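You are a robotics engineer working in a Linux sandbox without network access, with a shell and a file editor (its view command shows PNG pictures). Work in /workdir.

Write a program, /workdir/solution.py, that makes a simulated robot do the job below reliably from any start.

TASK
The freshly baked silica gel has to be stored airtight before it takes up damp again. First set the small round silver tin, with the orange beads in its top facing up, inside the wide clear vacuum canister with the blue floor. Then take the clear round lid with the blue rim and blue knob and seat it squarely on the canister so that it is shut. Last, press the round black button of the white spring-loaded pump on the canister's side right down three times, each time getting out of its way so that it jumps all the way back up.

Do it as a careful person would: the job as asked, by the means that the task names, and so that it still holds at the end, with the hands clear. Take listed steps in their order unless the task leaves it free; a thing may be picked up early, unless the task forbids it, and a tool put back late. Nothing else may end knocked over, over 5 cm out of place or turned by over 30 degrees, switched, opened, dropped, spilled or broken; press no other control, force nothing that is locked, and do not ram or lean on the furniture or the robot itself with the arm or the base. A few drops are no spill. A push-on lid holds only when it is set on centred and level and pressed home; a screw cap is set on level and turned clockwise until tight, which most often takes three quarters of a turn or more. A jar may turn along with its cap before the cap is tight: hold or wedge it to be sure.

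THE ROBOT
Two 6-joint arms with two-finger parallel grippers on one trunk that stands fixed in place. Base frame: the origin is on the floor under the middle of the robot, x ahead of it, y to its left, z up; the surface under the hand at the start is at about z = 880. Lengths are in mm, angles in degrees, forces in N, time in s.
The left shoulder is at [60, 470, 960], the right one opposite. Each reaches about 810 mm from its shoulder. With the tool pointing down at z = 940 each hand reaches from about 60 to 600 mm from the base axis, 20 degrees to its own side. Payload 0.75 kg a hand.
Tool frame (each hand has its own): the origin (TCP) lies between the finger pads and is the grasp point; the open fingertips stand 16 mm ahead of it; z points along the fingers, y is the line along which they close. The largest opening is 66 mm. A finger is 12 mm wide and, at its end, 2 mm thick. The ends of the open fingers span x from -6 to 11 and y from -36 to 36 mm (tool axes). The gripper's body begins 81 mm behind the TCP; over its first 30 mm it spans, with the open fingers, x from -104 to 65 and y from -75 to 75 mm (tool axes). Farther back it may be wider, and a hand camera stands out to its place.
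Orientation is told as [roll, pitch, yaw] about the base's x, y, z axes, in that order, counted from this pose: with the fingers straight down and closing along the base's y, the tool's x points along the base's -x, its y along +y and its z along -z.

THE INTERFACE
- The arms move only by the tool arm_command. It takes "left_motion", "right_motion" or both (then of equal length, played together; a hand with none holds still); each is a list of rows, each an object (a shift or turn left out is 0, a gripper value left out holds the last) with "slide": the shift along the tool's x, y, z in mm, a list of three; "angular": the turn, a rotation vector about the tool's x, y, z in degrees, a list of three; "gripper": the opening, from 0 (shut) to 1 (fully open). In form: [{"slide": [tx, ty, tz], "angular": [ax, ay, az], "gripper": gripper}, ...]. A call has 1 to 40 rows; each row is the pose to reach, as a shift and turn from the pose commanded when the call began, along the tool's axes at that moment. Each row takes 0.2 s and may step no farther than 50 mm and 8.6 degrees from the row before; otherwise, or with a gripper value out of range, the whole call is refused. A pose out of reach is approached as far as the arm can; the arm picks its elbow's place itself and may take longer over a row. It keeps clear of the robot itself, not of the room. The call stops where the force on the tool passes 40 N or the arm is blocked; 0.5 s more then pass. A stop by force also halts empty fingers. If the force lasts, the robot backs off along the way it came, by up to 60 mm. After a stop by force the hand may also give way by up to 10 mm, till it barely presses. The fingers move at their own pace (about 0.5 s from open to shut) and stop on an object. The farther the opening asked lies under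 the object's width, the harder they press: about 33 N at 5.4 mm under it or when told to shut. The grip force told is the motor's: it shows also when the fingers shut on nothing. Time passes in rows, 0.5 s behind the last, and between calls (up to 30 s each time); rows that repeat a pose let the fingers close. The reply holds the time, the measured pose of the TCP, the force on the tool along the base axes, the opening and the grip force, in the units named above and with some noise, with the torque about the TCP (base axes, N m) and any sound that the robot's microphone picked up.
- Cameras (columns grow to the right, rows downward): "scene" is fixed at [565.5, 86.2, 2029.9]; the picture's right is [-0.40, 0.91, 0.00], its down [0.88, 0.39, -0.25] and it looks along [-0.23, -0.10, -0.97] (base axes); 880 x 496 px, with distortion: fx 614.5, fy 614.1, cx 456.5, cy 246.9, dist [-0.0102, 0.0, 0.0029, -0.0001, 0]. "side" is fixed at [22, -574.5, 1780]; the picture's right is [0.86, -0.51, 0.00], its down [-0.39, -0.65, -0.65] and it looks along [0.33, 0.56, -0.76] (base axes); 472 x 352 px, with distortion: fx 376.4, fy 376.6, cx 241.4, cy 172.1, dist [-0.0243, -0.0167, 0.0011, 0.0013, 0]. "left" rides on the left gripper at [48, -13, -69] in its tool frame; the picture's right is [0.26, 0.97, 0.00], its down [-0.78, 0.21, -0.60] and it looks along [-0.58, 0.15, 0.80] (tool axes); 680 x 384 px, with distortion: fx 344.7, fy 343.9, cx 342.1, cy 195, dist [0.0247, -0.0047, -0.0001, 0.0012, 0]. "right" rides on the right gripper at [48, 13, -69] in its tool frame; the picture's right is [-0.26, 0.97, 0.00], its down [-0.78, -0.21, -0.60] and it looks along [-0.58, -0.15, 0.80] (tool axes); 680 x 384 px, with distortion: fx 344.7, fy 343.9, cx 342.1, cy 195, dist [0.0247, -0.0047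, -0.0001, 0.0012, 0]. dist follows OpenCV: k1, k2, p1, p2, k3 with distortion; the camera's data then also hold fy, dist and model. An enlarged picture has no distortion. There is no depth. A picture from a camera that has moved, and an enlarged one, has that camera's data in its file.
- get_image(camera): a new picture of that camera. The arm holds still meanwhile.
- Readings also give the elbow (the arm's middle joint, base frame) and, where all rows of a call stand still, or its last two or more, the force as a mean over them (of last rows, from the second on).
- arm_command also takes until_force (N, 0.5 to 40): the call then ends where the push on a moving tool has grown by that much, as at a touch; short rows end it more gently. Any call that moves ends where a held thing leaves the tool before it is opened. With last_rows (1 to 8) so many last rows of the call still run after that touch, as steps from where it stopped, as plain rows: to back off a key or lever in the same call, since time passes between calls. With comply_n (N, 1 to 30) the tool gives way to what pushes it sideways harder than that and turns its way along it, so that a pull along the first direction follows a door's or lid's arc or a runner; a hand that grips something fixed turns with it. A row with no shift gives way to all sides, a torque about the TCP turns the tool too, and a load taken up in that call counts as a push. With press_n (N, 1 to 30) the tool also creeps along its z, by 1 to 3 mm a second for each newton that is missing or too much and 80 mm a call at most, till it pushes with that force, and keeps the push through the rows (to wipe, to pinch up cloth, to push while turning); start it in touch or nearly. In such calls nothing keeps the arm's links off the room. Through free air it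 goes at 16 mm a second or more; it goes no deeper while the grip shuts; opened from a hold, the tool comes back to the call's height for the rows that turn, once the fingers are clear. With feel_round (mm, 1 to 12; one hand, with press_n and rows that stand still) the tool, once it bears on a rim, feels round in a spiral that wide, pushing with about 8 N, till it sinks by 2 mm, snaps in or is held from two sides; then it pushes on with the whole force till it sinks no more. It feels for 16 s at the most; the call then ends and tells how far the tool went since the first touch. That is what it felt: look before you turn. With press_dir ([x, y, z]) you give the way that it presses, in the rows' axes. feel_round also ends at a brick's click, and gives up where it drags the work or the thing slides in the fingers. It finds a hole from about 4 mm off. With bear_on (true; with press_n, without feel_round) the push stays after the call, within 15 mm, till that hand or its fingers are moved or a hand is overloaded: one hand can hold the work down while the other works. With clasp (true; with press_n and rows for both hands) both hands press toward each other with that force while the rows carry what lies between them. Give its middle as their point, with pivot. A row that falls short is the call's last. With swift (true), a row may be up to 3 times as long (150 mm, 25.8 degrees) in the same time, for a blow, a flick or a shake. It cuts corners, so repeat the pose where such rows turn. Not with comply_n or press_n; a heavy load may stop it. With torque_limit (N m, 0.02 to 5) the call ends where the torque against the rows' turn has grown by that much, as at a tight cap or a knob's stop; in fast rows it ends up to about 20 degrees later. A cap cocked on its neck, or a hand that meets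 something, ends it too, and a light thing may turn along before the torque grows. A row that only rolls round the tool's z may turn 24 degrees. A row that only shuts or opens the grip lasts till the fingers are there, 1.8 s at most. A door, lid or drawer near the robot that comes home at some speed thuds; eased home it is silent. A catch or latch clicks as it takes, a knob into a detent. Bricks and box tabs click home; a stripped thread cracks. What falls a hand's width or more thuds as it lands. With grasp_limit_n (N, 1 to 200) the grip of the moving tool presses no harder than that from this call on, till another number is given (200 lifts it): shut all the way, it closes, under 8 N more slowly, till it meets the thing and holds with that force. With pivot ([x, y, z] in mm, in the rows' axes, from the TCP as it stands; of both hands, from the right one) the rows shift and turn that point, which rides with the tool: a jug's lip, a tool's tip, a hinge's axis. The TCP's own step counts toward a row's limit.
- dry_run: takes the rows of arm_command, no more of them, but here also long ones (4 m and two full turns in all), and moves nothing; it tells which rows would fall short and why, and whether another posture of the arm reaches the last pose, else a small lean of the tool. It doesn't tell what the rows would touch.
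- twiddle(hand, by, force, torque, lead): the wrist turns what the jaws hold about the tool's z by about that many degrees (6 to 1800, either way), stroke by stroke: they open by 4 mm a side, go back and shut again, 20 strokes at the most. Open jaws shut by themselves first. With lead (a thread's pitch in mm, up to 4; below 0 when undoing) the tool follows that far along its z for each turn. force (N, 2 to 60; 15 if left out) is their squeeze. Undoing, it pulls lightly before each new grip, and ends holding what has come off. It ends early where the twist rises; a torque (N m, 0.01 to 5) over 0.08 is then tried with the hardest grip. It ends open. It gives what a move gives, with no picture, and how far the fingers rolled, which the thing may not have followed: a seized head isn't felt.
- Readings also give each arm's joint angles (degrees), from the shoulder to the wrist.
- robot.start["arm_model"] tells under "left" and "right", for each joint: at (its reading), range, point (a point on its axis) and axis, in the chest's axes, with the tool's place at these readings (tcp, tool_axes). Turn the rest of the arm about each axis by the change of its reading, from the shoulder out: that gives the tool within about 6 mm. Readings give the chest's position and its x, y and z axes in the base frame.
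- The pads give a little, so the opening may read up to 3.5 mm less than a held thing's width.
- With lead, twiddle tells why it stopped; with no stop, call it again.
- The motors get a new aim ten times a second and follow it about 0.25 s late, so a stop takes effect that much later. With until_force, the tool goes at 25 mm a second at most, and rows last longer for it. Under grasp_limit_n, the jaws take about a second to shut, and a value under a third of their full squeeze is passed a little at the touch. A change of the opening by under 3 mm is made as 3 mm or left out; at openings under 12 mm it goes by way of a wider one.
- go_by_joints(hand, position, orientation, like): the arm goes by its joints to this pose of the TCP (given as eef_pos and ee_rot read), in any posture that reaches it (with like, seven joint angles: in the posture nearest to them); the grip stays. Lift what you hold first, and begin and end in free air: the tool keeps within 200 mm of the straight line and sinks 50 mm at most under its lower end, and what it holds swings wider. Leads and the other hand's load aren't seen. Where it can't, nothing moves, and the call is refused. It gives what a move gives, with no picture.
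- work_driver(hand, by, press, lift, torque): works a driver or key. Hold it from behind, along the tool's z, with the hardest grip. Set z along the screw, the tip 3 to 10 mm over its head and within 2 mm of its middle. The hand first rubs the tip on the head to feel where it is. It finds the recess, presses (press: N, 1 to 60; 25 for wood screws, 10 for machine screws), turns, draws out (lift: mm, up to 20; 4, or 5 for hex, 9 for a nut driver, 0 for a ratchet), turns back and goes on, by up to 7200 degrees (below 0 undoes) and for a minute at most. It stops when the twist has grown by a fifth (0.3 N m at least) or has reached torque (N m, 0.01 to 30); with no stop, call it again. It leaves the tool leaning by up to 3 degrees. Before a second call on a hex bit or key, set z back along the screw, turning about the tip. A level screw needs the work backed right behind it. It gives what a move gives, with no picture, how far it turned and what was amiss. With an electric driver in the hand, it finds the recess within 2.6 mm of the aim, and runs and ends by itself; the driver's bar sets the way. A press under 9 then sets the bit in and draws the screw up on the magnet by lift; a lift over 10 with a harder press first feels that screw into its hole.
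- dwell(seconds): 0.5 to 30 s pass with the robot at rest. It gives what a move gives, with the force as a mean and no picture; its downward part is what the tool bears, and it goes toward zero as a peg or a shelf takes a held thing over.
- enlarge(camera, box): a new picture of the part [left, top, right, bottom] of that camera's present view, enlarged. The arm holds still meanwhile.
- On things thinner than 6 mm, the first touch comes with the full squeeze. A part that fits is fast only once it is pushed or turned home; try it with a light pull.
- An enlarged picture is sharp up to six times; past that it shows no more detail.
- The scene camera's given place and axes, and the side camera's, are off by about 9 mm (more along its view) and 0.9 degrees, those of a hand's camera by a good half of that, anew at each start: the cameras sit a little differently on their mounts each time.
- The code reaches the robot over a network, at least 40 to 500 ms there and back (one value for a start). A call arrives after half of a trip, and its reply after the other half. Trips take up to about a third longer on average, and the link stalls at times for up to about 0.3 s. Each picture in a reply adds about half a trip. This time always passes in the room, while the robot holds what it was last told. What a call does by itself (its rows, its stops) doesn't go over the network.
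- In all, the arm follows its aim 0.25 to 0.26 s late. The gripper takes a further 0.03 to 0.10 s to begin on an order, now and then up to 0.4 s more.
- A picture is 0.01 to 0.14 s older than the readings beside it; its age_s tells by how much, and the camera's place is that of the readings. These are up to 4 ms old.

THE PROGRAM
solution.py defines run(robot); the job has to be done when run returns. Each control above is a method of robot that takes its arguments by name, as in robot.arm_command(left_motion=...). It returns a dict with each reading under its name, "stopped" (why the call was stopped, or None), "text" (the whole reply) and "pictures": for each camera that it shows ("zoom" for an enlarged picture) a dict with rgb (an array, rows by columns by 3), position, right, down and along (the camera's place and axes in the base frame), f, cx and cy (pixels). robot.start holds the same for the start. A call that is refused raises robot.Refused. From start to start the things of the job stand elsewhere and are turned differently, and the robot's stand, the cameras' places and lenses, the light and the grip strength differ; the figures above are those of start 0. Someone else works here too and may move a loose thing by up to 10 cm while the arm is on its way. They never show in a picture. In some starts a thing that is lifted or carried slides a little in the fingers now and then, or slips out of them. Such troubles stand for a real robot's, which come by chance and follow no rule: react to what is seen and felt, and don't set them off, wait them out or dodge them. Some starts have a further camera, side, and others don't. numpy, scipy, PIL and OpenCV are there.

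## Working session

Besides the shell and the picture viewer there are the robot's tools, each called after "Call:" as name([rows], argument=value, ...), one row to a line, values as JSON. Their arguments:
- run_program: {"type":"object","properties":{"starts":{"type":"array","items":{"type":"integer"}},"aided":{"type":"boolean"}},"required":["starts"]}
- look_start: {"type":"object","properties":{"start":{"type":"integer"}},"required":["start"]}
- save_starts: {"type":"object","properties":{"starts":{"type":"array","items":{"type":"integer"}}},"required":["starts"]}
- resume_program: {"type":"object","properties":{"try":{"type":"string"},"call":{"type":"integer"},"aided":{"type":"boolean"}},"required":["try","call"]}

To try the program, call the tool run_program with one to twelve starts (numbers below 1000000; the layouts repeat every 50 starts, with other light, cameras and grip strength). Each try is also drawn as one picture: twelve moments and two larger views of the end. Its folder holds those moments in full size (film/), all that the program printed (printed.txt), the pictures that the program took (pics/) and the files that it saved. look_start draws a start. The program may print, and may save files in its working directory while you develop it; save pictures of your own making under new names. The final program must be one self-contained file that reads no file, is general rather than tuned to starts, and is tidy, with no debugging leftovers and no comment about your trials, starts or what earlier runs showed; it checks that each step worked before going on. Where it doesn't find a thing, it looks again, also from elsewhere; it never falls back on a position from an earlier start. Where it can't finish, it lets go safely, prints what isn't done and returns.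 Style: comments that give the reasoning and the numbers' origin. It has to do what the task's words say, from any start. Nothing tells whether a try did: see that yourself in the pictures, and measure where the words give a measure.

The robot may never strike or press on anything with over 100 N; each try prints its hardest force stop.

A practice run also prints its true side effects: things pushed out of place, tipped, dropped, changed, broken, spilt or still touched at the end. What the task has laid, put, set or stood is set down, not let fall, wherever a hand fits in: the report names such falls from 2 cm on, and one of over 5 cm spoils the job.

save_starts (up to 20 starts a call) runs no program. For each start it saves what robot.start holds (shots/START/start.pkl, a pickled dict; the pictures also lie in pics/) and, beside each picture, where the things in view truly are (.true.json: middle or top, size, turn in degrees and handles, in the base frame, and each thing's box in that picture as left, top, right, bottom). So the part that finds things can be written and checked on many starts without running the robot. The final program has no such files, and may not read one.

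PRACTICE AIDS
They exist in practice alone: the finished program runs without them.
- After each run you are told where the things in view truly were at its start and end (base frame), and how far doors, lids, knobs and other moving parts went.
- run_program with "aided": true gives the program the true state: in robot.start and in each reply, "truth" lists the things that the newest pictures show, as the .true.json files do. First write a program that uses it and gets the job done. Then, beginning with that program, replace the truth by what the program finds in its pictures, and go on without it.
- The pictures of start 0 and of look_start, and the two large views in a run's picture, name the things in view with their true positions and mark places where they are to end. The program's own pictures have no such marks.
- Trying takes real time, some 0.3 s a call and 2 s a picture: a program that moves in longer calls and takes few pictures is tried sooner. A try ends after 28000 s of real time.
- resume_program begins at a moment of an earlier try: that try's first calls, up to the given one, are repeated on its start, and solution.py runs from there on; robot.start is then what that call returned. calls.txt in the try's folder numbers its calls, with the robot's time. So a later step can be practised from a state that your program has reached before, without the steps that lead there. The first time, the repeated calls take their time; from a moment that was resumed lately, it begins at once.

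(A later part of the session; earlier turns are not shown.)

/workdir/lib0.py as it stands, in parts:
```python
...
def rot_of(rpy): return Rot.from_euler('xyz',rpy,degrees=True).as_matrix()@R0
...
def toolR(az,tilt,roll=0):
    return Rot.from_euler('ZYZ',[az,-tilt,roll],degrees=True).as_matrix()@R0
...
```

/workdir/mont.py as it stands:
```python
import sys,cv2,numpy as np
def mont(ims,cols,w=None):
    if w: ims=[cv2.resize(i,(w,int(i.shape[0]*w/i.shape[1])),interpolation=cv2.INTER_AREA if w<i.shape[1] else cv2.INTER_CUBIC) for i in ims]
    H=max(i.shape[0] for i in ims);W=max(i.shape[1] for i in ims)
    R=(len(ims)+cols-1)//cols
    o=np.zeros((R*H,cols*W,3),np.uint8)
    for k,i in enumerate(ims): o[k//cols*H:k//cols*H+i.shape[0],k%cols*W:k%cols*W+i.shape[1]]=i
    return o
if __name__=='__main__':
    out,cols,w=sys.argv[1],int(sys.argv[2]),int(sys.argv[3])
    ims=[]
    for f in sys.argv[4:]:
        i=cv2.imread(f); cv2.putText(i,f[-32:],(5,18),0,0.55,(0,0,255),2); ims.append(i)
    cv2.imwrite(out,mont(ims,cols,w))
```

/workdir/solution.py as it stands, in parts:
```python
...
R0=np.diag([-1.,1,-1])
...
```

View /workdir/v/a.png

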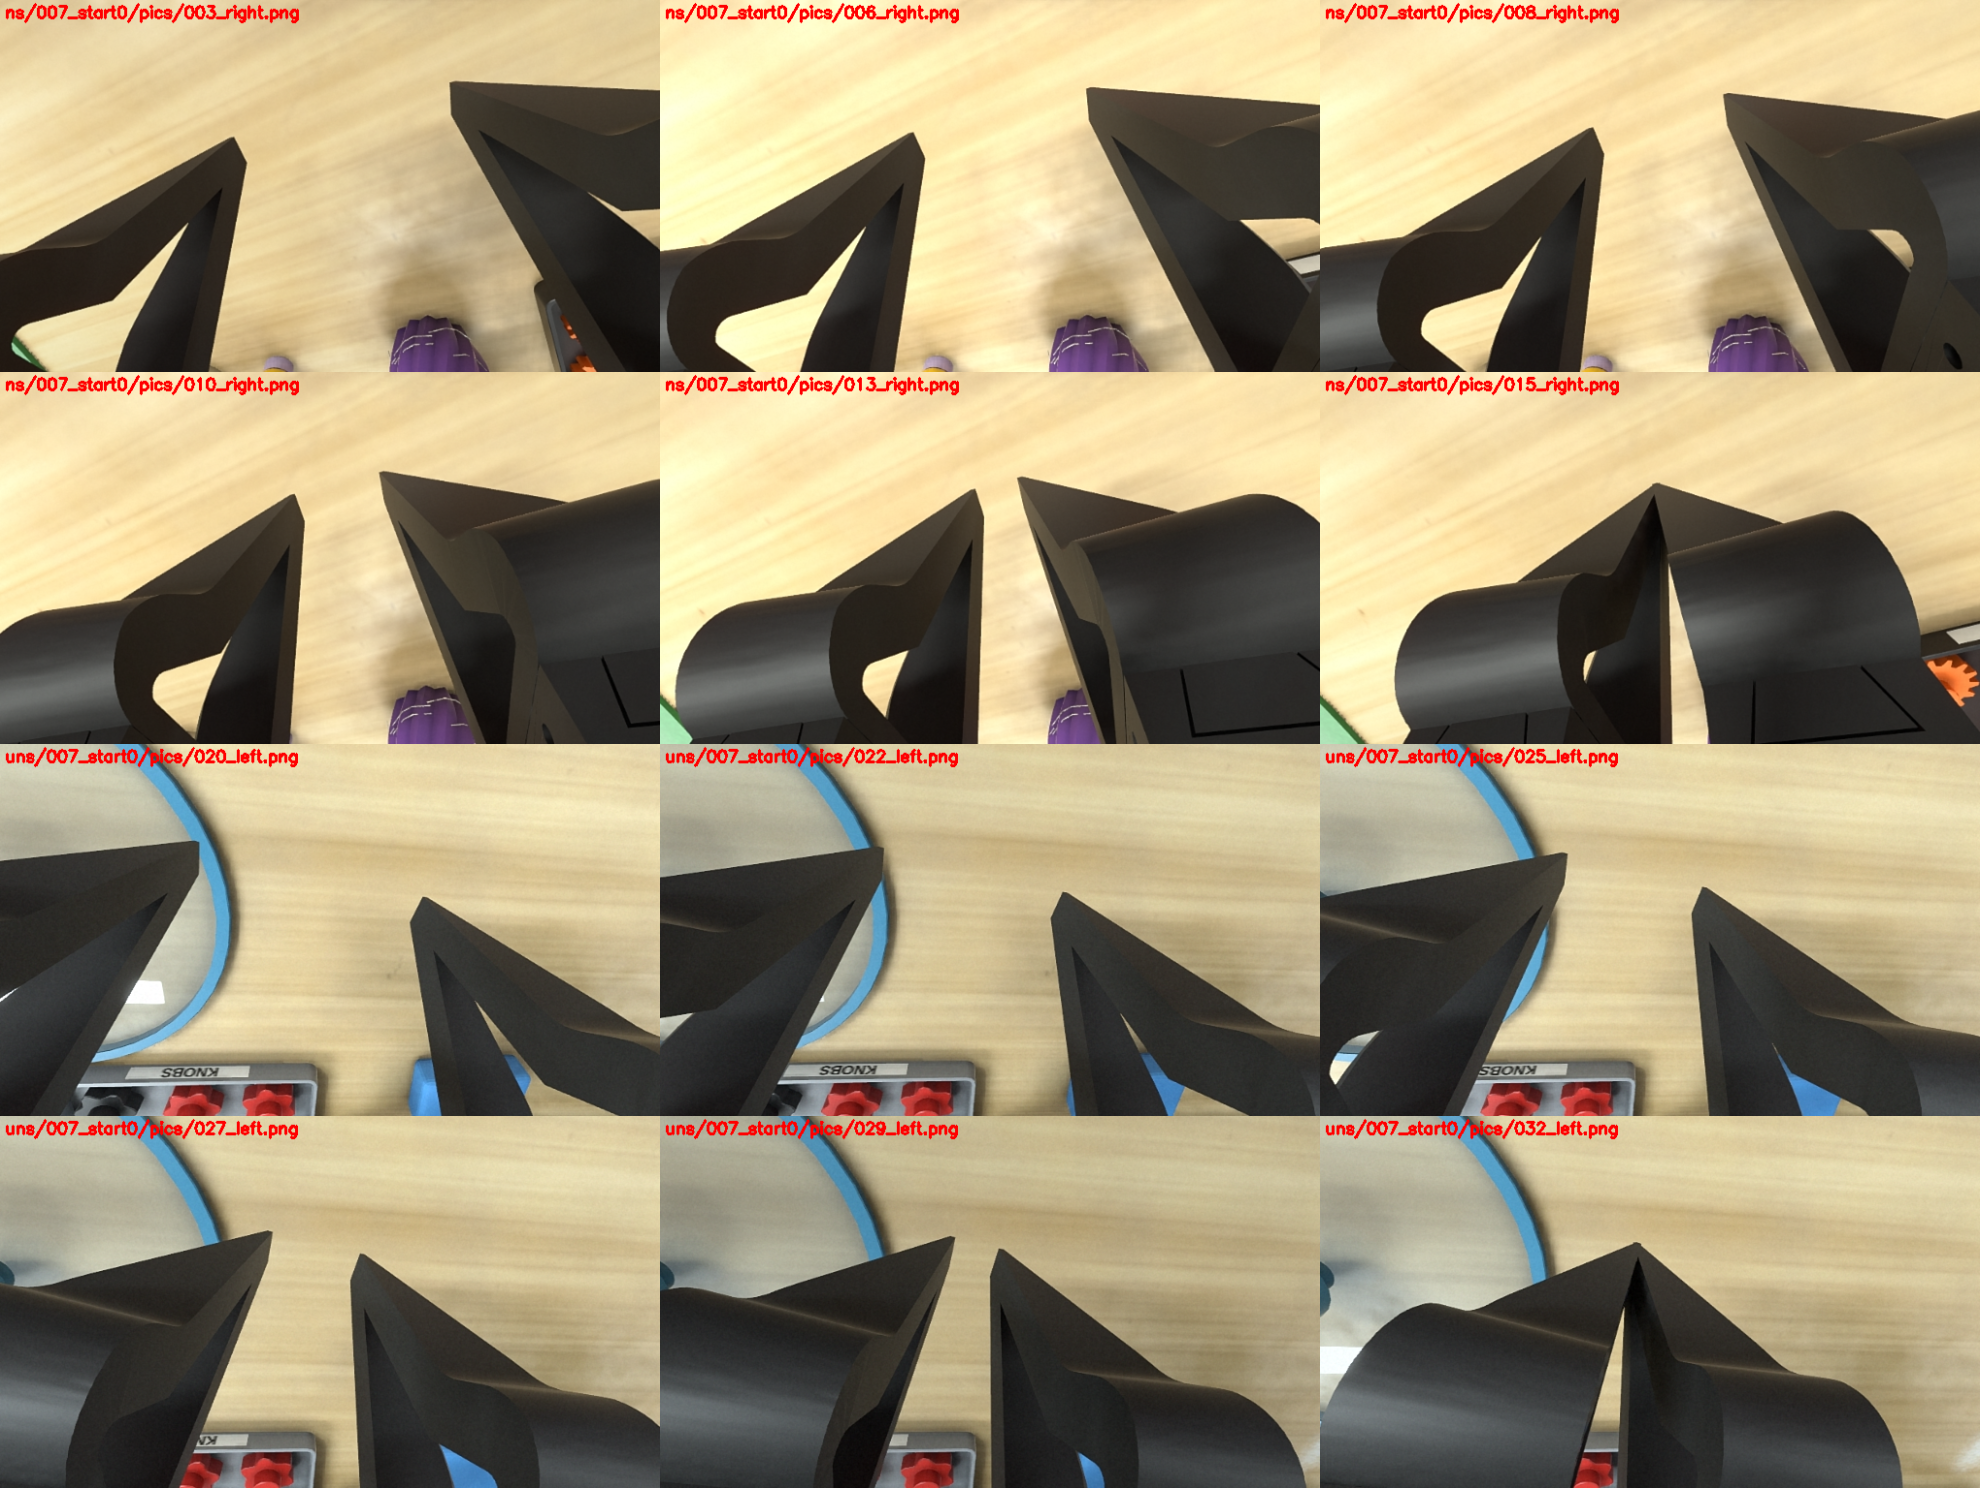

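```bash
cd /workdir; cat > kin.py <<'E'
from lib0 import *
IDX=[0,1,3,4,5,6]
class Kin:
    def __init__(s,start,side):
        m=start['arm_model'][side]; ch=np.array(start['chest position'])
        s.q0=np.array(m['at'])[IDX]; s.pt=np.array(m['point'])[IDX]+ch; s.ax=np.array(m['axis'])[IDX]; s.ax/=np.linalg.norm(s.ax,axis=1)[:,None]
        s.tcp=np.array(m['tcp'])+ch; s.R=Rot.from_matrix(np.array(m['tool_axes']).T).as_matrix()
    def fk(s,q):
        R=np.eye(3); t=np.zeros(3); A=[];P=[]
        for a,p,d in zip(s.ax,s.pt,q-s.q0):
            A.append(R@a);P.append(R@p+t)
            Q=Rot.from_rotvec(a*d,degrees=True).as_matrix(); t=t+R@(p-Q@p); R=R@Q
        p=R@s.tcp+t; A=np.array(A);P=np.array(P)
        J=np.vstack([np.cross(A,p-P).T,A.T])
        return p,R@s.R,J
    def ik(s,p,R,q):
        q=q.copy()
        for _ in range(30):
            a,B,J=s.fk(q); e=np.r_[p-a,Rot.from_matrix(R@B.T).as_rotvec()]
            q+=np.degrees(np.linalg.solve(J,e))
        return q
E
cat > g4.py <<'E'
from kin import *
import matplotlib; matplotlib.use('Agg'); import matplotlib.pyplot as plt
st=pickle.load(open('shots/0/start.pkl','rb')); K=Kin(st,'left')
log=pickle.load(open('runs/007_start0/log.pkl','rb'))
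Q=[];T=[];C=[]
p0=np.array([490,20,1071.]);Rc=toolR(-46,45,0)
for cmd,r in log:
    q=np.array(r['left_joint angles'])[IDX]; p,R,J=K.fk(q)
    if len(Q)%10==0: print(np.round(p-r['left_eef_pos'],1),np.round(Rot.from_matrix(R@rot_of(r['left_ee_rot']).T).as_rotvec(degrees=True),2))
    Q.append(q); T.append(J.T@np.r_[np.array(r['left_wrist_force'])/1000,r['left_ft_torque']]); C.append(K.ik(p0+cmd,Rc,q))
Q,T,C=map(np.array,(Q,T,C))
f,ax=plt.subplots(3,6,figsize=(20,10))
for j in range(6):
    ax[0,j].plot(Q[:,j],'.-'); ax[0,j].plot(C[:,j]); ax[1,j].plot(C[:,j]-Q[:,j],T[:,j],'.'); ax[2,j].plot(T[:,j],'.-')
plt.tight_layout(); plt.savefig('v/a.png',dpi=90)
E
python3 g4.py
```

```text
Traceback (most recent call last):
  File "/workdir/g4.py", line 2, in <module>
    import matplotlib; matplotlib.use('Agg'); import matplotlib.pyplot as plt
    ^^^^^^^^^^^^^^^^^
ModuleNotFoundError: No module named 'matplotlib'
```

View /workdir/v/a.png

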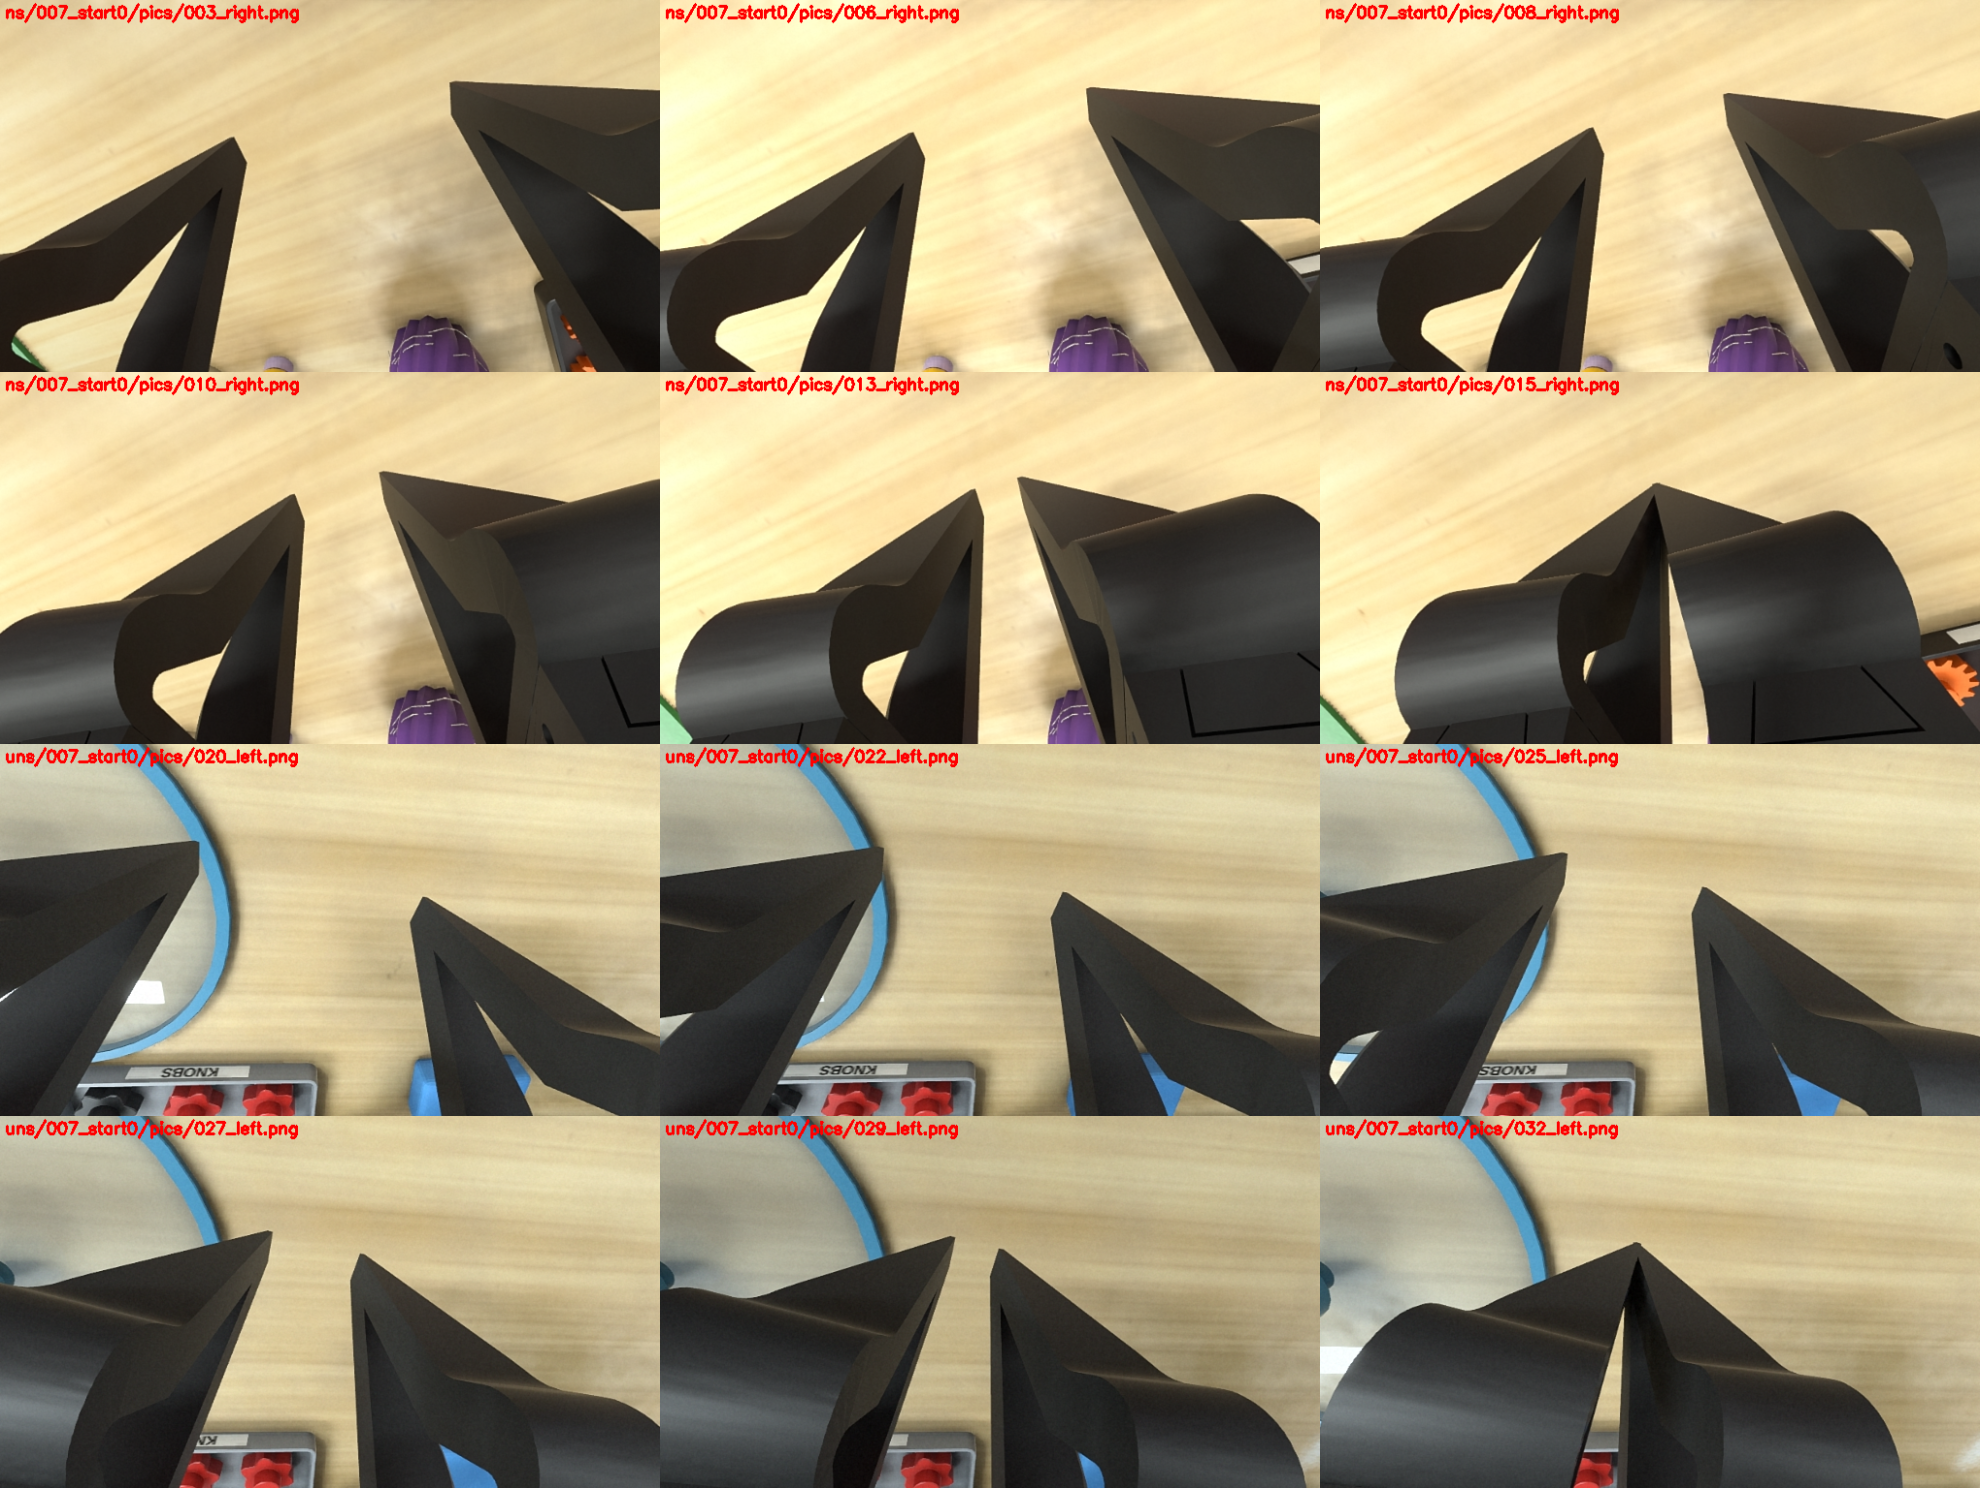

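```bash
cd /workdir; cat > plot.py <<'E'
import cv2,numpy as np
from mont import mont
COL=[(200,0,0),(0,0,220),(0,150,0),(150,0,150),(0,150,150),(0,0,0)]
def plot(series,title='',W=300,H=240,line=True):
    im=np.full((H,W,3),255,np.uint8)
    S=[(np.arange(len(s)),np.array(s)) if not isinstance(s,tuple) else (np.array(s[0]),np.array(s[1])) for s in series]
    x0=min(s[0].min() for s in S);x1=max(s[0].max() for s in S);y0=min(s[1].min() for s in S);y1=max(s[1].max() for s in S)
    f=lambda x,y:(int(10+(x-x0)/(x1-x0+1e-9)*(W-20)),int(H-20-(y-y0)/(y1-y0+1e-9)*(H-45)))
    if y0<0<y1: cv2.line(im,f(x0,0),f(x1,0),(200,200,200))
    for k,(x,y) in enumerate(S):
        P=[f(a,b) for a,b in zip(x,y)]
        for i,p in enumerate(P):
            cv2.circle(im,p,2,COL[k%6],-1)
            if line and i: cv2.line(im,P[i-1],p,COL[k%6])
    cv2.putText(im,f'{title} y {y0:.2f}..{y1:.2f}',(3,13),0,.42,(0,0,0)); cv2.putText(im,f'x {x0:.2f}..{x1:.2f}',(3,H-4),0,.42,(0,0,0)); cv2.rectangle(im,(0,0),(W-1,H-1),(0,0,0))
    return im
def save(ims,cols,name='v/p.png'): cv2.imwrite(name,mont(ims,cols))
E
sed -i 's/^import matplotlib.*/from plot import */; /^f,ax=/,$d' g4.py; cat >> g4.py <<'E'
save([plot([Q[:,j],C[:,j]],f'q{j}') for j in range(6)]+[plot([(C[:,j]-Q[:,j],T[:,j])],'tau vs lag',line=False) for j in range(6)]+[plot([T[:,j]],'tau') for j in range(6)],6)
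E
python3 g4.py
```

```text
[-0.  -0.2  0. ] [0.01 0.06 0.01]
[-0.3 -0.4 -0.2] [ 0.02  0.05 -0.01]
[0.1 0.2 0.7] [-0.06 -0.02  0.04]
[0.1 0.2 0.3] [-0.06 -0.02  0.05]
[-0.  -0.  -0.1] [-0.01  0.07  0.03]
[0.4 0.3 0.4] [-0.03 -0.05  0.05]
```

View /workdir/v/p.png

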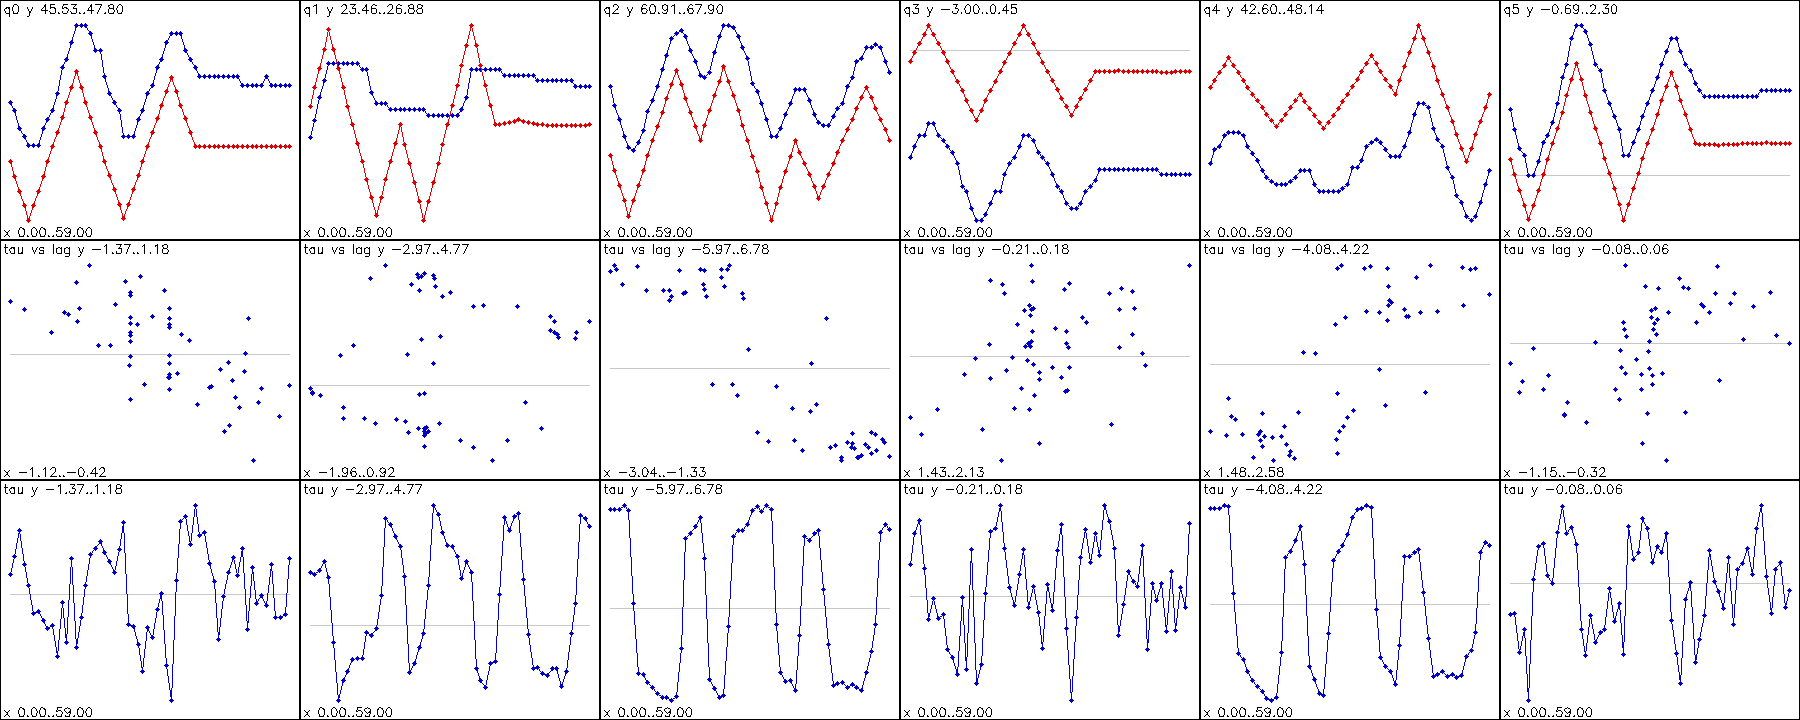

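```bash
cd /workdir; cat > mot.py <<'E'
import numpy as np, cv2, pickle
from scipy.spatial.transform import Rotation as Rot
DOWN=np.diag([-1.,1,-1])
def turn(v): return Rot.from_rotvec(v,degrees=True).as_matrix()
def rotvec(R): return Rot.from_matrix(R).as_rotvec(degrees=True)
def tool_axes(az,tilt,roll=0): return Rot.from_euler('ZYZ',[az,-tilt,roll],degrees=True).as_matrix()@DOWN
SLACK=np.array([0.2,0.9,0.4,0.2,0.35,0.2])
class Arm:
    def __init__(self,robot,side):
        self.robot,self.side=robot,side
        m=robot.start['arm_model'][side]; chest=np.array(robot.start['chest position']); k=[0,1,3,4,5,6]
        self.q0=np.array(m['at'])[k]; self.points=np.array(m['point'])[k]+chest
        self.axes=np.array(m['axis'])[k]; self.axes/=np.linalg.norm(self.axes,axis=1)[:,None]
        self.tcp=np.array(m['tcp'])+chest; self.tool=Rot.from_matrix(np.array(m['tool_axes']).T).as_matrix()
        self.lag=np.zeros(6); self.read(robot.start)
    def fk(self,q):
        R,t,A,P=np.eye(3),np.zeros(3),[],[]
        for a,p,Q in zip(self.axes,self.points,turn(self.axes*(q-self.q0)[:,None])):
            A.append(R@a);P.append(R@p+t); t=t+R@(p-Q@p); R=R@Q
        p=R@self.tcp+t
        return p,R@self.tool,np.vstack([np.cross(A,p-np.array(P)).T,np.array(A).T])
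    def ik(self,p,R,q):
        for _ in range(40):
            a,B,J=self.fk(q); e=np.r_[p-a,np.radians(rotvec(R@B.T))]
            if np.abs(e*[1,1,1,200,200,200]).max()<0.01: return q
            q=q+np.clip(np.degrees(np.linalg.solve(J,e)),-10,10)
        raise ValueError('reach')
    def read(self,r):
        s=self.side; self.r=r
        self.p=np.array(r[s+'_eef_pos']); self.R=Rot.from_euler('xyz',r[s+'_ee_rot'],degrees=True).as_matrix()@DOWN
        self.q=self.ik(self.p,self.R,np.array(r[s+'_joint angles'])[[0,1,3,4,5,6]])
        self.width=r[s+'_width']; self.squeeze=r[s+'_grasp_force']; self.force=np.array(r[s+'_wrist_force'])
    def move(self,p=None,R=None,grip=None,step=25,hold=1,**kw):
        p=self.p if p is None else np.array(p,float); R=self.R if R is None else R
        w=rotvec(R@self.R.T); n=int(max(1,np.ceil(np.linalg.norm(p-self.p)/step),np.ceil(np.linalg.norm(w)/6)))
        q,lag=self.q,self.lag; p0,R0,_=self.fk(q+lag); last=q+lag; rows=[]; self.lag0=lag
        for k in range(1,n+1):
            qn=self.ik(self.p+(p-self.p)*k/n,turn(w*k/n)@self.R,q)
            lag=np.clip(lag+(qn-q)*SLACK/0.04,-SLACK,SLACK); q=qn
            a,A,_=self.fk(last); b,B,_=self.fk(q+lag)
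            m=int(np.ceil(max(np.linalg.norm(b-a)/45,np.linalg.norm(rotvec(B@A.T))/8,1e-6)))
            for i in range(1,m+1):
                b,B,_=self.fk(last+(q+lag-last)*i/m)
                rows.append({'slide':(R0.T@(b-p0)).tolist(),'angular':rotvec(R0.T@B).tolist()})
            last=q+lag
        rows+=[dict(rows[-1]) for _ in range(hold)]
        if grip is not None: rows[0]['gripper']=grip
        self.qprev=self.q
        r=self.robot.arm_command(**{self.side+'_motion':rows},**kw); self.read(r); self.lag=lag; self.want=q
        print(self.side,np.round(p,1),'err',np.round(self.p-p,1),np.round(rotvec(self.R@R.T),1),'dq',np.round(self.q-q,2),'F',self.force,'w',self.width,self.squeeze,r['stopped'])
        return r
    def grip(self,g,n=3,**kw):
        r=self.robot.arm_command(**{self.side+'_motion':[{'gripper':g}]*n},**kw); self.read(r)
        print(self.side,'grip',g,'w',self.width,self.squeeze,self.p,self.force,r['stopped'])
def truth(r,name):
    for t in r['truth']:
        if t['name']==name: return t
E
cat > exp.py <<'E'
def run(robot):
    rng=np.random.default_rng(1); log=[]
    A=Arm(robot,'right'); L=Arm(robot,'left')
    for a,p,R in ((A,[400,-270,1100],tool_axes(30,48)),(A,[520,40,1100],tool_axes(48,48)),(L,[420,300,1060],tool_axes(-25,45))):
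        if a is L: A.move([350,-300,1150],tool_axes(30,20))
        a.move(np.array(p)+[0,0,50],R); a.move(p,R)
        for k in range(24):
            t=p+rng.normal(size=3)*(7 if k%2 else 3)
            a.move(t,turn(rng.normal(size=3)*0.5)@R,step=10); log.append((a.qprev,a.want,a.q,a.lag0,a.lag,a.p-t))
    pickle.dump(log,open('log.pkl','wb'))
E
cat mot.py exp.py > solution.py
cat > g5.py <<'E'
import pickle,sys,numpy as np
from plot import *
np.set_printoptions(precision=2,suppress=True,linewidth=150)
ims=[]
for d in sys.argv[1:]:
    log=pickle.load(open(d+'/log.pkl','rb')); q0,w,q,l0,l1,e=[np.array(x) for x in zip(*log)]
    for k in range(3):
        s=slice(24*k,24*k+24); x=(l1-l0)[s]; y=(q-w)[s]
        g=(x*y).sum(0)/(x*x).sum(0)
        print(d,k,'true slack',np.abs(l1).max(0)*(1-g),'res',(y-g*x).std(0),'pos rms',np.sqrt((e[s]**2).mean(0)))
    ims+=[plot([((w-q0)[24*k:24*k+24,j],(q-w)[24*k:24*k+24,j]) for k in range(3)],f'j{j}',line=False) for j in range(6)]
save(ims,6)
E
```

```text
(no output)
```

Call:
run_program(starts=[0,1,2], aided=true)

```text
start 0: the program crashed; ended at 34 s after 26 calls; force stops 0; side effects: none; picture: runs/008_start0/film.png
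truly, at the start (base frame, mm): silica gel tin middle [356.0, -266.0, 891.0], turned 155.0 degrees; vacuum canister inside top [490.0, 60.0, 886.0], turned 0.0 degrees; canister lid middle [450.0, 350.0, 898.0], turned 90.0 degrees; vacuum canister middle [490.0, 37.0, 922.0], turned 0.0 degrees; vacuum pump middle [440.0, -90.0, 1014.0], slid to -0.0 (shut 0.0, open 45.0); glue dauber middle [610.0, -480.0, 928.0], turned -90.0 degrees; filament spool middle [710.0, -499.0, 1169.0], turned -180.0 degrees; spiral vase middle [620.0, -350.0, 940.0], turned -43.0 degrees; star knob middle [618.0, 502.0, 897.0], turned 68.0 degrees; star knob middle [620.0, 441.0, 897.0], turned 36.0 degrees; star knob middle [619.0, 377.0, 897.0], turned 31.0 degrees; glue tin middle [610.0, -570.0, 885.0], turned 90.0 degrees; parts tray middle [650.0, 440.0, 889.0], turned -90.0 degrees; plate sponge middle [605.0, 670.0, 894.0]
truly, at the end (base frame, mm): silica gel tin middle [356.0, -266.0, 891.0], turned 155.0 degrees; vacuum canister inside top [490.0, 60.0, 886.0], turned 0.0 degrees; canister lid middle [450.0, 350.0, 898.0], turned 90.0 degrees; vacuum canister middle [490.0, 37.0, 922.0], turned 0.0 degrees; vacuum pump middle [440.0, -90.0, 1014.0], slid to -0.0 (shut 0.0, open 45.0); spiral vase middle [620.0, -350.0, 940.0], turned -43.0 degrees; air valve middle [545.0, -90.0, 922.0], slid to -0.0 (shut 0.0, open 2.0); printed gear middle [623.0, -232.0, 893.0], turned -35.0 degrees; printed gear middle [623.0, -170.0, 893.0], turned 75.0 degrees; glue dauber middle [610.0, -480.0, 928.0], turned -90.0 degrees; printed gear middle [623.0, -108.0, 893.0], turned 162.0 degrees; parts tray middle [655.0, -170.0, 889.0], turned -90.0 degrees; printed gear middle [686.0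, -235.0, 893.0], turned 105.0 degrees; assembly bench drawer three middle [485.0, -184.0, 764.0], slid to 0.0 (shut 0.0, open 380.0); spiral vase middle [720.0, -340.0, 940.0], turned -77.0 degrees; printed gear middle [687.0, -170.0, 893.0], turned -78.0 degrees
truly, parts that move: vacuum pump slides from 0 (shut) to 45 (open) mm: -0 at the start, -0 to -0 on the way, -0 at the end; air valve slides from 0 (shut) to 2 (open) mm: -0 at the start, -0 to -0 on the way, -0 at the end; assembly bench drawer three slides from 0 (shut) to 380 (open) mm: 0 at the start, 0 to 0 on the way, 0 at the end
0.   0.1  0.3] dq [ 0.31  0.3  -0.19  0.01  0.03  0.03] F [ 1.6 -1.   7. ] w 66.0 0.2 None
right [ 401.6 -264.7 1088.5] err [ 0.4 -0.4 -1. ] [-0.3  0.2 -0.1] dq [-0.02  0.17 -0.13 -0.19  0.29  0.08] F [-0.2  1.5  8.1] w 66.0 0.1 None
right [ 397.6 -267.7 1100.8] err [-1.  -0.9  0.5] [-0.2 -0.   0.2] dq [-0.08 -0.23  0.05  0.16  0.25 -0.44] F [ 2.8 -0.4 -9. ] w 66.0 0.0 None
right [ 399.2 -273.1 1105.4] err [-0.1  0.1 -0.5] [ 0.3  0.1 -0.3] dq [ 0.05 -0.02  0.14 -0.1  -0.16  0.56] F [ 0.7  3.3 -5.3] w 66.0 0.0 None
right [ 402.7 -268.  1098.1] err [ 0.8 -0.1  1.4] [ 0.3 -0.7 -0.2] dq [ 0.08 -0.18  0.22 -0.54 -0.73  0.56] F [-5.2 -3.1  0.8] w 66.0 0.0 None
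right [ 406.1 -268.2 1099.3] err [-1.7  0.8 -2.8] [-0.5  0.7  0.5] dq [ 0.1   0.2  -0.05  0.46  0.72 -0.7 ] F [-8.8 -8.  -8.7] w 66.0 0.1 None
right [ 399.6 -269.9 1095.7] err [2.  0.  2.6] [ 0.5 -0.4 -0.5] dq [-0.05  0.07 -0.29 -0.36 -0.32  0.76] F [10.7  8.6  5.7] w 66.0 0.0 None
right [ 399.1 -265.3 1108.5] err [-0.4 -0.8 -1.5] [-0.3 -0.1  0.7] dq [-0.35 -0.11  0.35  0.9  -0.21 -1.66] F [-7.7 -7.3 -9.3] w 66.0 0.1 None
right [ 405.3 -270.3 1097.9] err [1.1 1.5 0.8] [ 0.3  0.2 -0.3] dq [ 0.13  0.33 -0.43 -0.09  0.12  0.63] F [-0.7  2.2  6.7] w 66.0 0.1 None
right [ 400.2 -269.9 1095. ] err [-0.4 -0.4  2.3] [-0.3 -0.3 -0.2] dq [ 0.29 -0.21 -0.2  -1.04  0.28  0.84] F [11.6  4.7  5.7] w 66.0 0.1 None
right [ 404.6 -274.6 1092.6] err [-1.1 -0.9 -4.6] [0.  0.5 0.2] dq [-0.3   0.02  0.66  0.87 -0.22 -0.82] F [-10.8  -3.7  -7.6] w 66.0 0.1 None
right [ 391.2 -265.9 1094.1] err [-0.4  0.1  4.3] [ 0.2 -0.7  0. ] dq [ 0.17 -0.42 -0.15 -0.42 -0.1   0.31] F [11.8  6.4  6.9] w 66.0 0.2 None
right [ 398.8 -269.2 1099.5] err [-0.4 -0.  -3.3] [-0.5  0.9 -0.2] dq [ 0.1   0.42 -0.22 -0.19  0.84  0.36] F [-10.3  -4.9  -9.1] w 66.0 0.0 None
right [ 400.  -277.9 1092.3] err [1.2 0.5 3.7] [ 0.5 -0.7 -0.2] dq [-0.   -0.2  -0.08 -0.03 -0.64  0.19] F [11.1  7.7  5.9] w 66.0 0.0 None
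Traceback (most recent call last):
  File "solution.py", line 63, in run
    a.move(np.array(p)+[0,0,50],R); a.move(p,R)
    ~~~~~~^^^^^^^^^^^^^^^^^^^^^^^^
  File "solution.py", line 38, in move
    qn=self.ik(self.p+(p-self.p)*k/n,turn(w*k/n)@self.R,q)
  File "solution.py", line 27, in ik
    raise ValueError('reach')
ValueError: reach

start 1: the program crashed; ended at 34 s after 26 calls; force stops 0; side effects: none; picture: runs/008_start1/film.png
truly, at the start (base frame, mm): silica gel tin middle [504.0, -288.0, 891.0], turned 51.0 degrees; vacuum canister inside top [490.0, 10.0, 886.0], turned 0.0 degrees; canister lid middle [450.0, 300.0, 898.0], turned 90.0 degrees; vacuum canister middle [490.0, -13.0, 922.0], turned 0.0 degrees; vacuum pump middle [440.0, -140.0, 1014.0], slid to -0.0 (shut 0.0, open 45.0); air valve middle [545.0, -140.0, 922.0], slid to -0.0 (shut 0.0, open 2.0); star knob middle [618.0, 452.0, 897.0], turned 68.0 degrees; star knob middle [620.0, 391.0, 897.0], turned 36.0 degrees; plate sponge middle [605.0, 620.0, 894.0]; star knob middle [619.0, 327.0, 897.0], turned 31.0 degrees
truly, at the end (base frame, mm): silica gel tin middle [504.0, -288.0, 891.0], turned 51.0 degrees; vacuum canister inside top [490.0, 10.0, 886.0], turned 0.0 degrees; canister lid middle [450.0, 300.0, 898.0], turned 90.0 degrees; vacuum canister middle [490.0, -13.0, 922.0], turned 0.0 degrees; vacuum pump middle [440.0, -140.0, 1014.0], slid to -0.0 (shut 0.0, open 45.0); air valve middle [545.0, -140.0, 922.0], slid to -0.0 (shut 0.0, open 2.0); spiral vase middle [620.0, -400.0, 940.0], turned -43.0 degrees; printed gear middle [623.0, -282.0, 893.0], turned -35.0 degrees; printed gear middle [623.0, -220.0, 893.0], turned 75.0 degrees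; printed gear middle [623.0, -158.0, 893.0], turned 162.0 degrees; parts tray middle [655.0, -220.0, 889.0], turned -90.0 degrees; printed gear middle [686.0, -285.0, 893.0], turned 105.0 degrees; printed gear middle [687.0, -220.0, 893.0], turned -78.0 degrees; glue dauber middle [610.0, -530.0, 928.0], turned -90.0 degrees; printed gear middle [688.0, -158.0, 893.0], turned 28.0 degrees; spiral vase middle [720.0, -390.0, 940.0], turned -77.0 degrees
truly, parts that move: vacuum pump slides from 0 (shut) to 45 (open) mm: -0 at the start, -0 to -0 on the way, -0 at the end; air valve slides from 0 (shut) to 2 (open) mm: -0 at the start, -0 to -0 on the way, -0 at the end; assembly bench drawer three slides from 0 (shut) to 380 (open) mm: 0 at the start, 0 to 0 on the way, 0 at the end
0.  -0.1  0.2] dq [ 0.01  0.08  0.13  0.19 -0.28 -0.31] F [ 0.5 -1.2  6.6] w 66.0 0.0 None
right [ 401.6 -264.7 1088.5] err [-0.3  1.2 -0.8] [-0.1 -0.   0. ] dq [ 0.32  0.1   0.05 -0.53 -0.1   0.52] F [-1.1 -1.6  3.2] w 66.0 0.0 None
right [ 397.6 -267.7 1100.8] err [-1.2 -0.7  0.2] [-0.2  0.1 -0. ] dq [ 0.09 -0.19  0.02 -0.24  0.35  0.19] F [ 5.3  2.6 -4.9] w 66.0 0.0 None
right [ 399.2 -273.1 1105.4] err [ 0.6 -1.3  1.7] [ 0.2  0.5 -0. ] dq [-0.53  0.09 -0.57  1.08  0.82 -0.91] F [ 1.4  2.2 -8.7] w 66.0 0.1 None
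right [ 402.7 -268.  1098.1] err [ 0.4  0.4 -2.1] [ 0.2 -0.2 -0.1] dq [ 0.06  0.03  0.52 -0.17 -0.84  0.25] F [-1.2 -0.4  7.3] w 66.0 0.0 None
right [ 406.1 -268.2 1099.3] err [ 0.5 -0.8 -0.2] [-0.4  0.1  0. ] dq [-0.03  0.12 -0.19 -0.32  0.36 -0.03] F [-7.3 -7.2 -7.6] w 66.0 0.0 None
right [ 399.6 -269.9 1095.7] err [ 0.9 -0.1  2.6] [ 0.4 -0.5 -0.3] dq [-0.02 -0.16 -0.04 -0.22 -0.43  0.4 ] F [11.5  8.6  5.9] w 66.0 0.1 None
right [ 399.1 -265.3 1108.5] err [-0.7  0.3 -2. ] [-0.3  0.6  0.2] dq [ 0.03  0.22 -0.13  0.25  0.57 -0.3 ] F [-4.7 -6.3 -4.1] w 66.0 0.0 None
right [ 405.3 -270.3 1097.9] err [0.4 0.  1.4] [ 0.4 -0.4 -0.1] dq [-0.06 -0.18  0.18  0.14 -0.58 -0.02] F [-1.1  2.   8.5] w 66.0 0.1 None
right [ 400.2 -269.9 1095. ] err [-1.1  1.2  1.2] [-0.  -0.1  0.3] dq [ 0.22 -0.11 -0.12  0.04  0.2  -0.15] F [10.3  8.   5.6] w 66.0 0.0 None
right [ 404.6 -274.6 1092.6] err [ 0.7 -1.2 -5.1] [-0.2  0.4 -0.1] dq [-0.24  0.3   0.51  0.12 -0.37 -0.18] F [-10.3  -3.8  -6.7] w 66.0 0.0 None
right [ 391.2 -265.9 1094.1] err [0.7 0.5 2.7] [ 0.3 -0.6  0.2] dq [-0.06 -0.17 -0.04  0.19 -0.48 -0.33] F [11.3  5.8  3.9] w 66.0 0.2 None
right [ 398.8 -269.2 1099.5] err [-0.7 -0.7 -2.3] [-0.4  0.9 -0.2] dq [-0.02  0.24 -0.22  0.    0.91  0.19] F [-9.2 -5.9 -7.1] w 66.0 0.0 None
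right [ 400.  -277.9 1092.3] err [0.8 0.5 2.3] [ 0.2 -0.6 -0.1] dq [ 0.1  -0.12 -0.03 -0.31 -0.48  0.3 ] F [11.   7.5  5.1] w 66.0 0.1 None
Traceback (most recent call last):
  File "solution.py", line 63, in run
    a.move(np.array(p)+[0,0,50],R); a.move(p,R)
    ~~~~~~^^^^^^^^^^^^^^^^^^^^^^^^
  File "solution.py", line 38, in move
    qn=self.ik(self.p+(p-self.p)*k/n,turn(w*k/n)@self.R,q)
  File "solution.py", line 27, in ik
    raise ValueError('reach')
ValueError: reach

start 2: the program crashed; ended at 33 s after 26 calls; force stops 0; side effects: none; picture: runs/008_start2/film.png
truly, at the start (base frame, mm): silica gel tin middle [503.0, -224.0, 891.0], turned -75.0 degrees; vacuum canister inside top [490.0, 10.0, 886.0], turned 0.0 degrees; canister lid middle [450.0, 300.0, 898.0], turned 90.0 degrees; vacuum canister middle [490.0, -13.0, 922.0], turned 0.0 degrees; vacuum pump middle [440.0, -140.0, 1014.0], slid to -0.0 (shut 0.0, open 45.0); air valve middle [545.0, -140.0, 922.0], slid to -0.0 (shut 0.0, open 2.0); star knob middle [618.0, 452.0, 897.0], turned 68.0 degrees; star knob middle [620.0, 391.0, 897.0], turned 36.0 degrees; plate sponge middle [605.0, 620.0, 894.0]; star knob middle [619.0, 327.0, 897.0], turned 31.0 degrees
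truly, at the end (base frame, mm): silica gel tin middle [503.0, -224.0, 891.0], turned -75.0 degrees; vacuum canister inside top [490.0, 10.0, 886.0], turned 0.0 degrees; canister lid middle [450.0, 300.0, 898.0], turned 90.0 degrees; vacuum canister middle [490.0, -13.0, 922.0], turned 0.0 degrees; vacuum pump middle [440.0, -140.0, 1014.0], slid to -0.0 (shut 0.0, open 45.0); air valve middle [545.0, -140.0, 922.0], slid to -0.0 (shut 0.0, open 2.0); spiral vase middle [620.0, -400.0, 940.0], turned -43.0 degrees; printed gear middle [623.0, -282.0, 893.0], turned -35.0 degrees; printed gear middle [623.0, -220.0, 893.0], turned 75.0 degrees; printed gear middle [623.0, -158.0, 893.0], turned 162.0 degrees; parts tray middle [655.0, -220.0, 889.0], turned -90.0 degrees; printed gear middle [686.0, -285.0, 893.0], turned 105.0 degrees; printed gear middle [687.0, -220.0, 893.0], turned -78.0 degrees; glue dauber middle [610.0, -530.0, 928.0], turned -90.0 degrees; printed gear middle [688.0, -159.0, 893.0], turned 28.0 degrees; spiral vase middle [720.0, -390.0, 940.0], turned -77.0 degrees
truly, parts that move: vacuum pump slides from 0 (shut) to 45 (open) mm: -0 at the start, -0 to -0 on the way, -0 at the end; air valve slides from 0 (shut) to 2 (open) mm: -0 at the start, -0 to -0 on the way, -0 at the end; assembly bench drawer three slides from 0 (shut) to 380 (open) mm: 0 at the start, 0 to 0 on the way, 0 at the end
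  0.   0.1] dq [ 0.05  0.38 -0.16 -0.18 -0.08  0.  ] F [-1.3 -2.2  2. ] w 66.0 0.0 None
right [ 401.6 -264.7 1088.5] err [-0.3  0.3  0.4] [-0.1 -0.   0. ] dq [ 0.15 -0.03 -0.08 -0.29  0.15  0.2 ] F [1.  0.7 7.2] w 66.0 0.1 None
right [ 397.6 -267.7 1100.8] err [-2.1 -1.6  0.4] [-0.1  0.   0. ] dq [-0.06 -0.48  0.27  0.1   0.28 -0.18] F [ 4.4  1.4 -5.4] w 66.0 0.1 None
right [ 399.2 -273.1 1105.4] err [ 0.5 -1.   0.1] [ 0.4  0.2 -0. ] dq [-0.45 -0.04  0.04  0.95 -0.06 -0.75] F [ -2.    1.  -10.2] w 66.0 0.2 None
right [ 402.7 -268.  1098.1] err [ 1.2  2.8 -1.5] [ 0.  -0.2  0.2] dq [ 0.36  0.43  0.02 -0.38 -0.64  0.35] F [-7.3 -6.6 -4.2] w 66.0 0.0 None
right [ 406.1 -268.2 1099.3] err [-1.  -0.9 -1.1] [-0.4  0.3 -0.3] dq [ 0.17 -0.04  0.01 -0.65  0.52  0.71] F [-9.4 -5.3 -7.6] w 66.0 0.0 None
right [ 399.6 -269.9 1095.7] err [ 1.2 -1.1  3.9] [ 0.3 -0.5 -0.2] dq [-0.23 -0.19 -0.32  0.02 -0.02 -0.01] F [11.   7.1  7.1] w 66.0 0.0 None
right [ 399.1 -265.3 1108.5] err [-0.6  0.3 -4.1] [-0.2  0.6  0.2] dq [-0.08  0.22  0.33  0.54  0.01 -0.52] F [-8.8 -7.2 -8.8] w 66.0 0.1 None
right [ 405.3 -270.3 1097.9] err [1.3 0.7 2. ] [ 0.3 -0.3 -0.2] dq [ 0.03  0.1  -0.27 -0.13 -0.21  0.33] F [-1.2  1.9  7.4] w 66.0 0.0 None
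right [ 400.2 -269.9 1095. ] err [-0.3 -0.4  2.2] [-0.  -0.3  0.3] dq [-0.17 -0.24 -0.11  0.51  0.11 -0.87] F [11.9  5.3  5.9] w 66.0 0.0 None
right [ 404.6 -274.6 1092.6] err [-0.8 -0.2 -4.9] [-0.3  0.8 -0.2] dq [ 0.08  0.3   0.29 -0.19  0.25  0.44] F [-10.8  -4.   -6.7] w 66.0 0.1 None
right [ 391.2 -265.9 1094.1] err [0.3 0.8 4.6] [ 0.2 -0.9  0.1] dq [ 0.26 -0.31 -0.19 -0.66 -0.35  0.44] F [12.   6.6  6.3] w 66.0 0.0 None
right [ 398.8 -269.2 1099.5] err [-0.6 -1.3 -4.1] [ 0.   0.6 -0.1] dq [-0.33  0.06  0.47  0.68 -0.02 -0.47] F [-10.3  -4.5  -7.7] w 66.0 0.0 None
right [ 400.  -277.9 1092.3] err [0.9 0.7 4.4] [-0.1 -0.7  0. ] dq [ 0.24 -0.09 -0.51 -0.73  0.07  0.41] F [11.3  8.   6.3] w 66.0 0.0 None
Traceback (most recent call last):
  File "solution.py", line 63, in run
    a.move(np.array(p)+[0,0,50],R); a.move(p,R)
    ~~~~~~^^^^^^^^^^^^^^^^^^^^^^^^
  File "solution.py", line 38, in move
    qn=self.ik(self.p+(p-self.p)*k/n,turn(w*k/n)@self.R,q)
  File "solution.py", line 27, in ik
    raise ValueError('reach')
ValueError: reach
```

```bash
cd /workdir; python3 g5.py $(ls -d runs/* | tail -3)
```

```text
Traceback (most recent call last):
  File "/workdir/g5.py", line 6, in <module>
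    log=pickle.load(open(d+'/log.pkl','rb')); q0,w,q,l0,l1,e=[np.array(x) for x in zip(*log)]
                    ~~~~^^^^^^^^^^^^^^^^^^^
FileNotFoundError: [Errno 2] No such file or directory: 'runs/008_start0/log.pkl'
```

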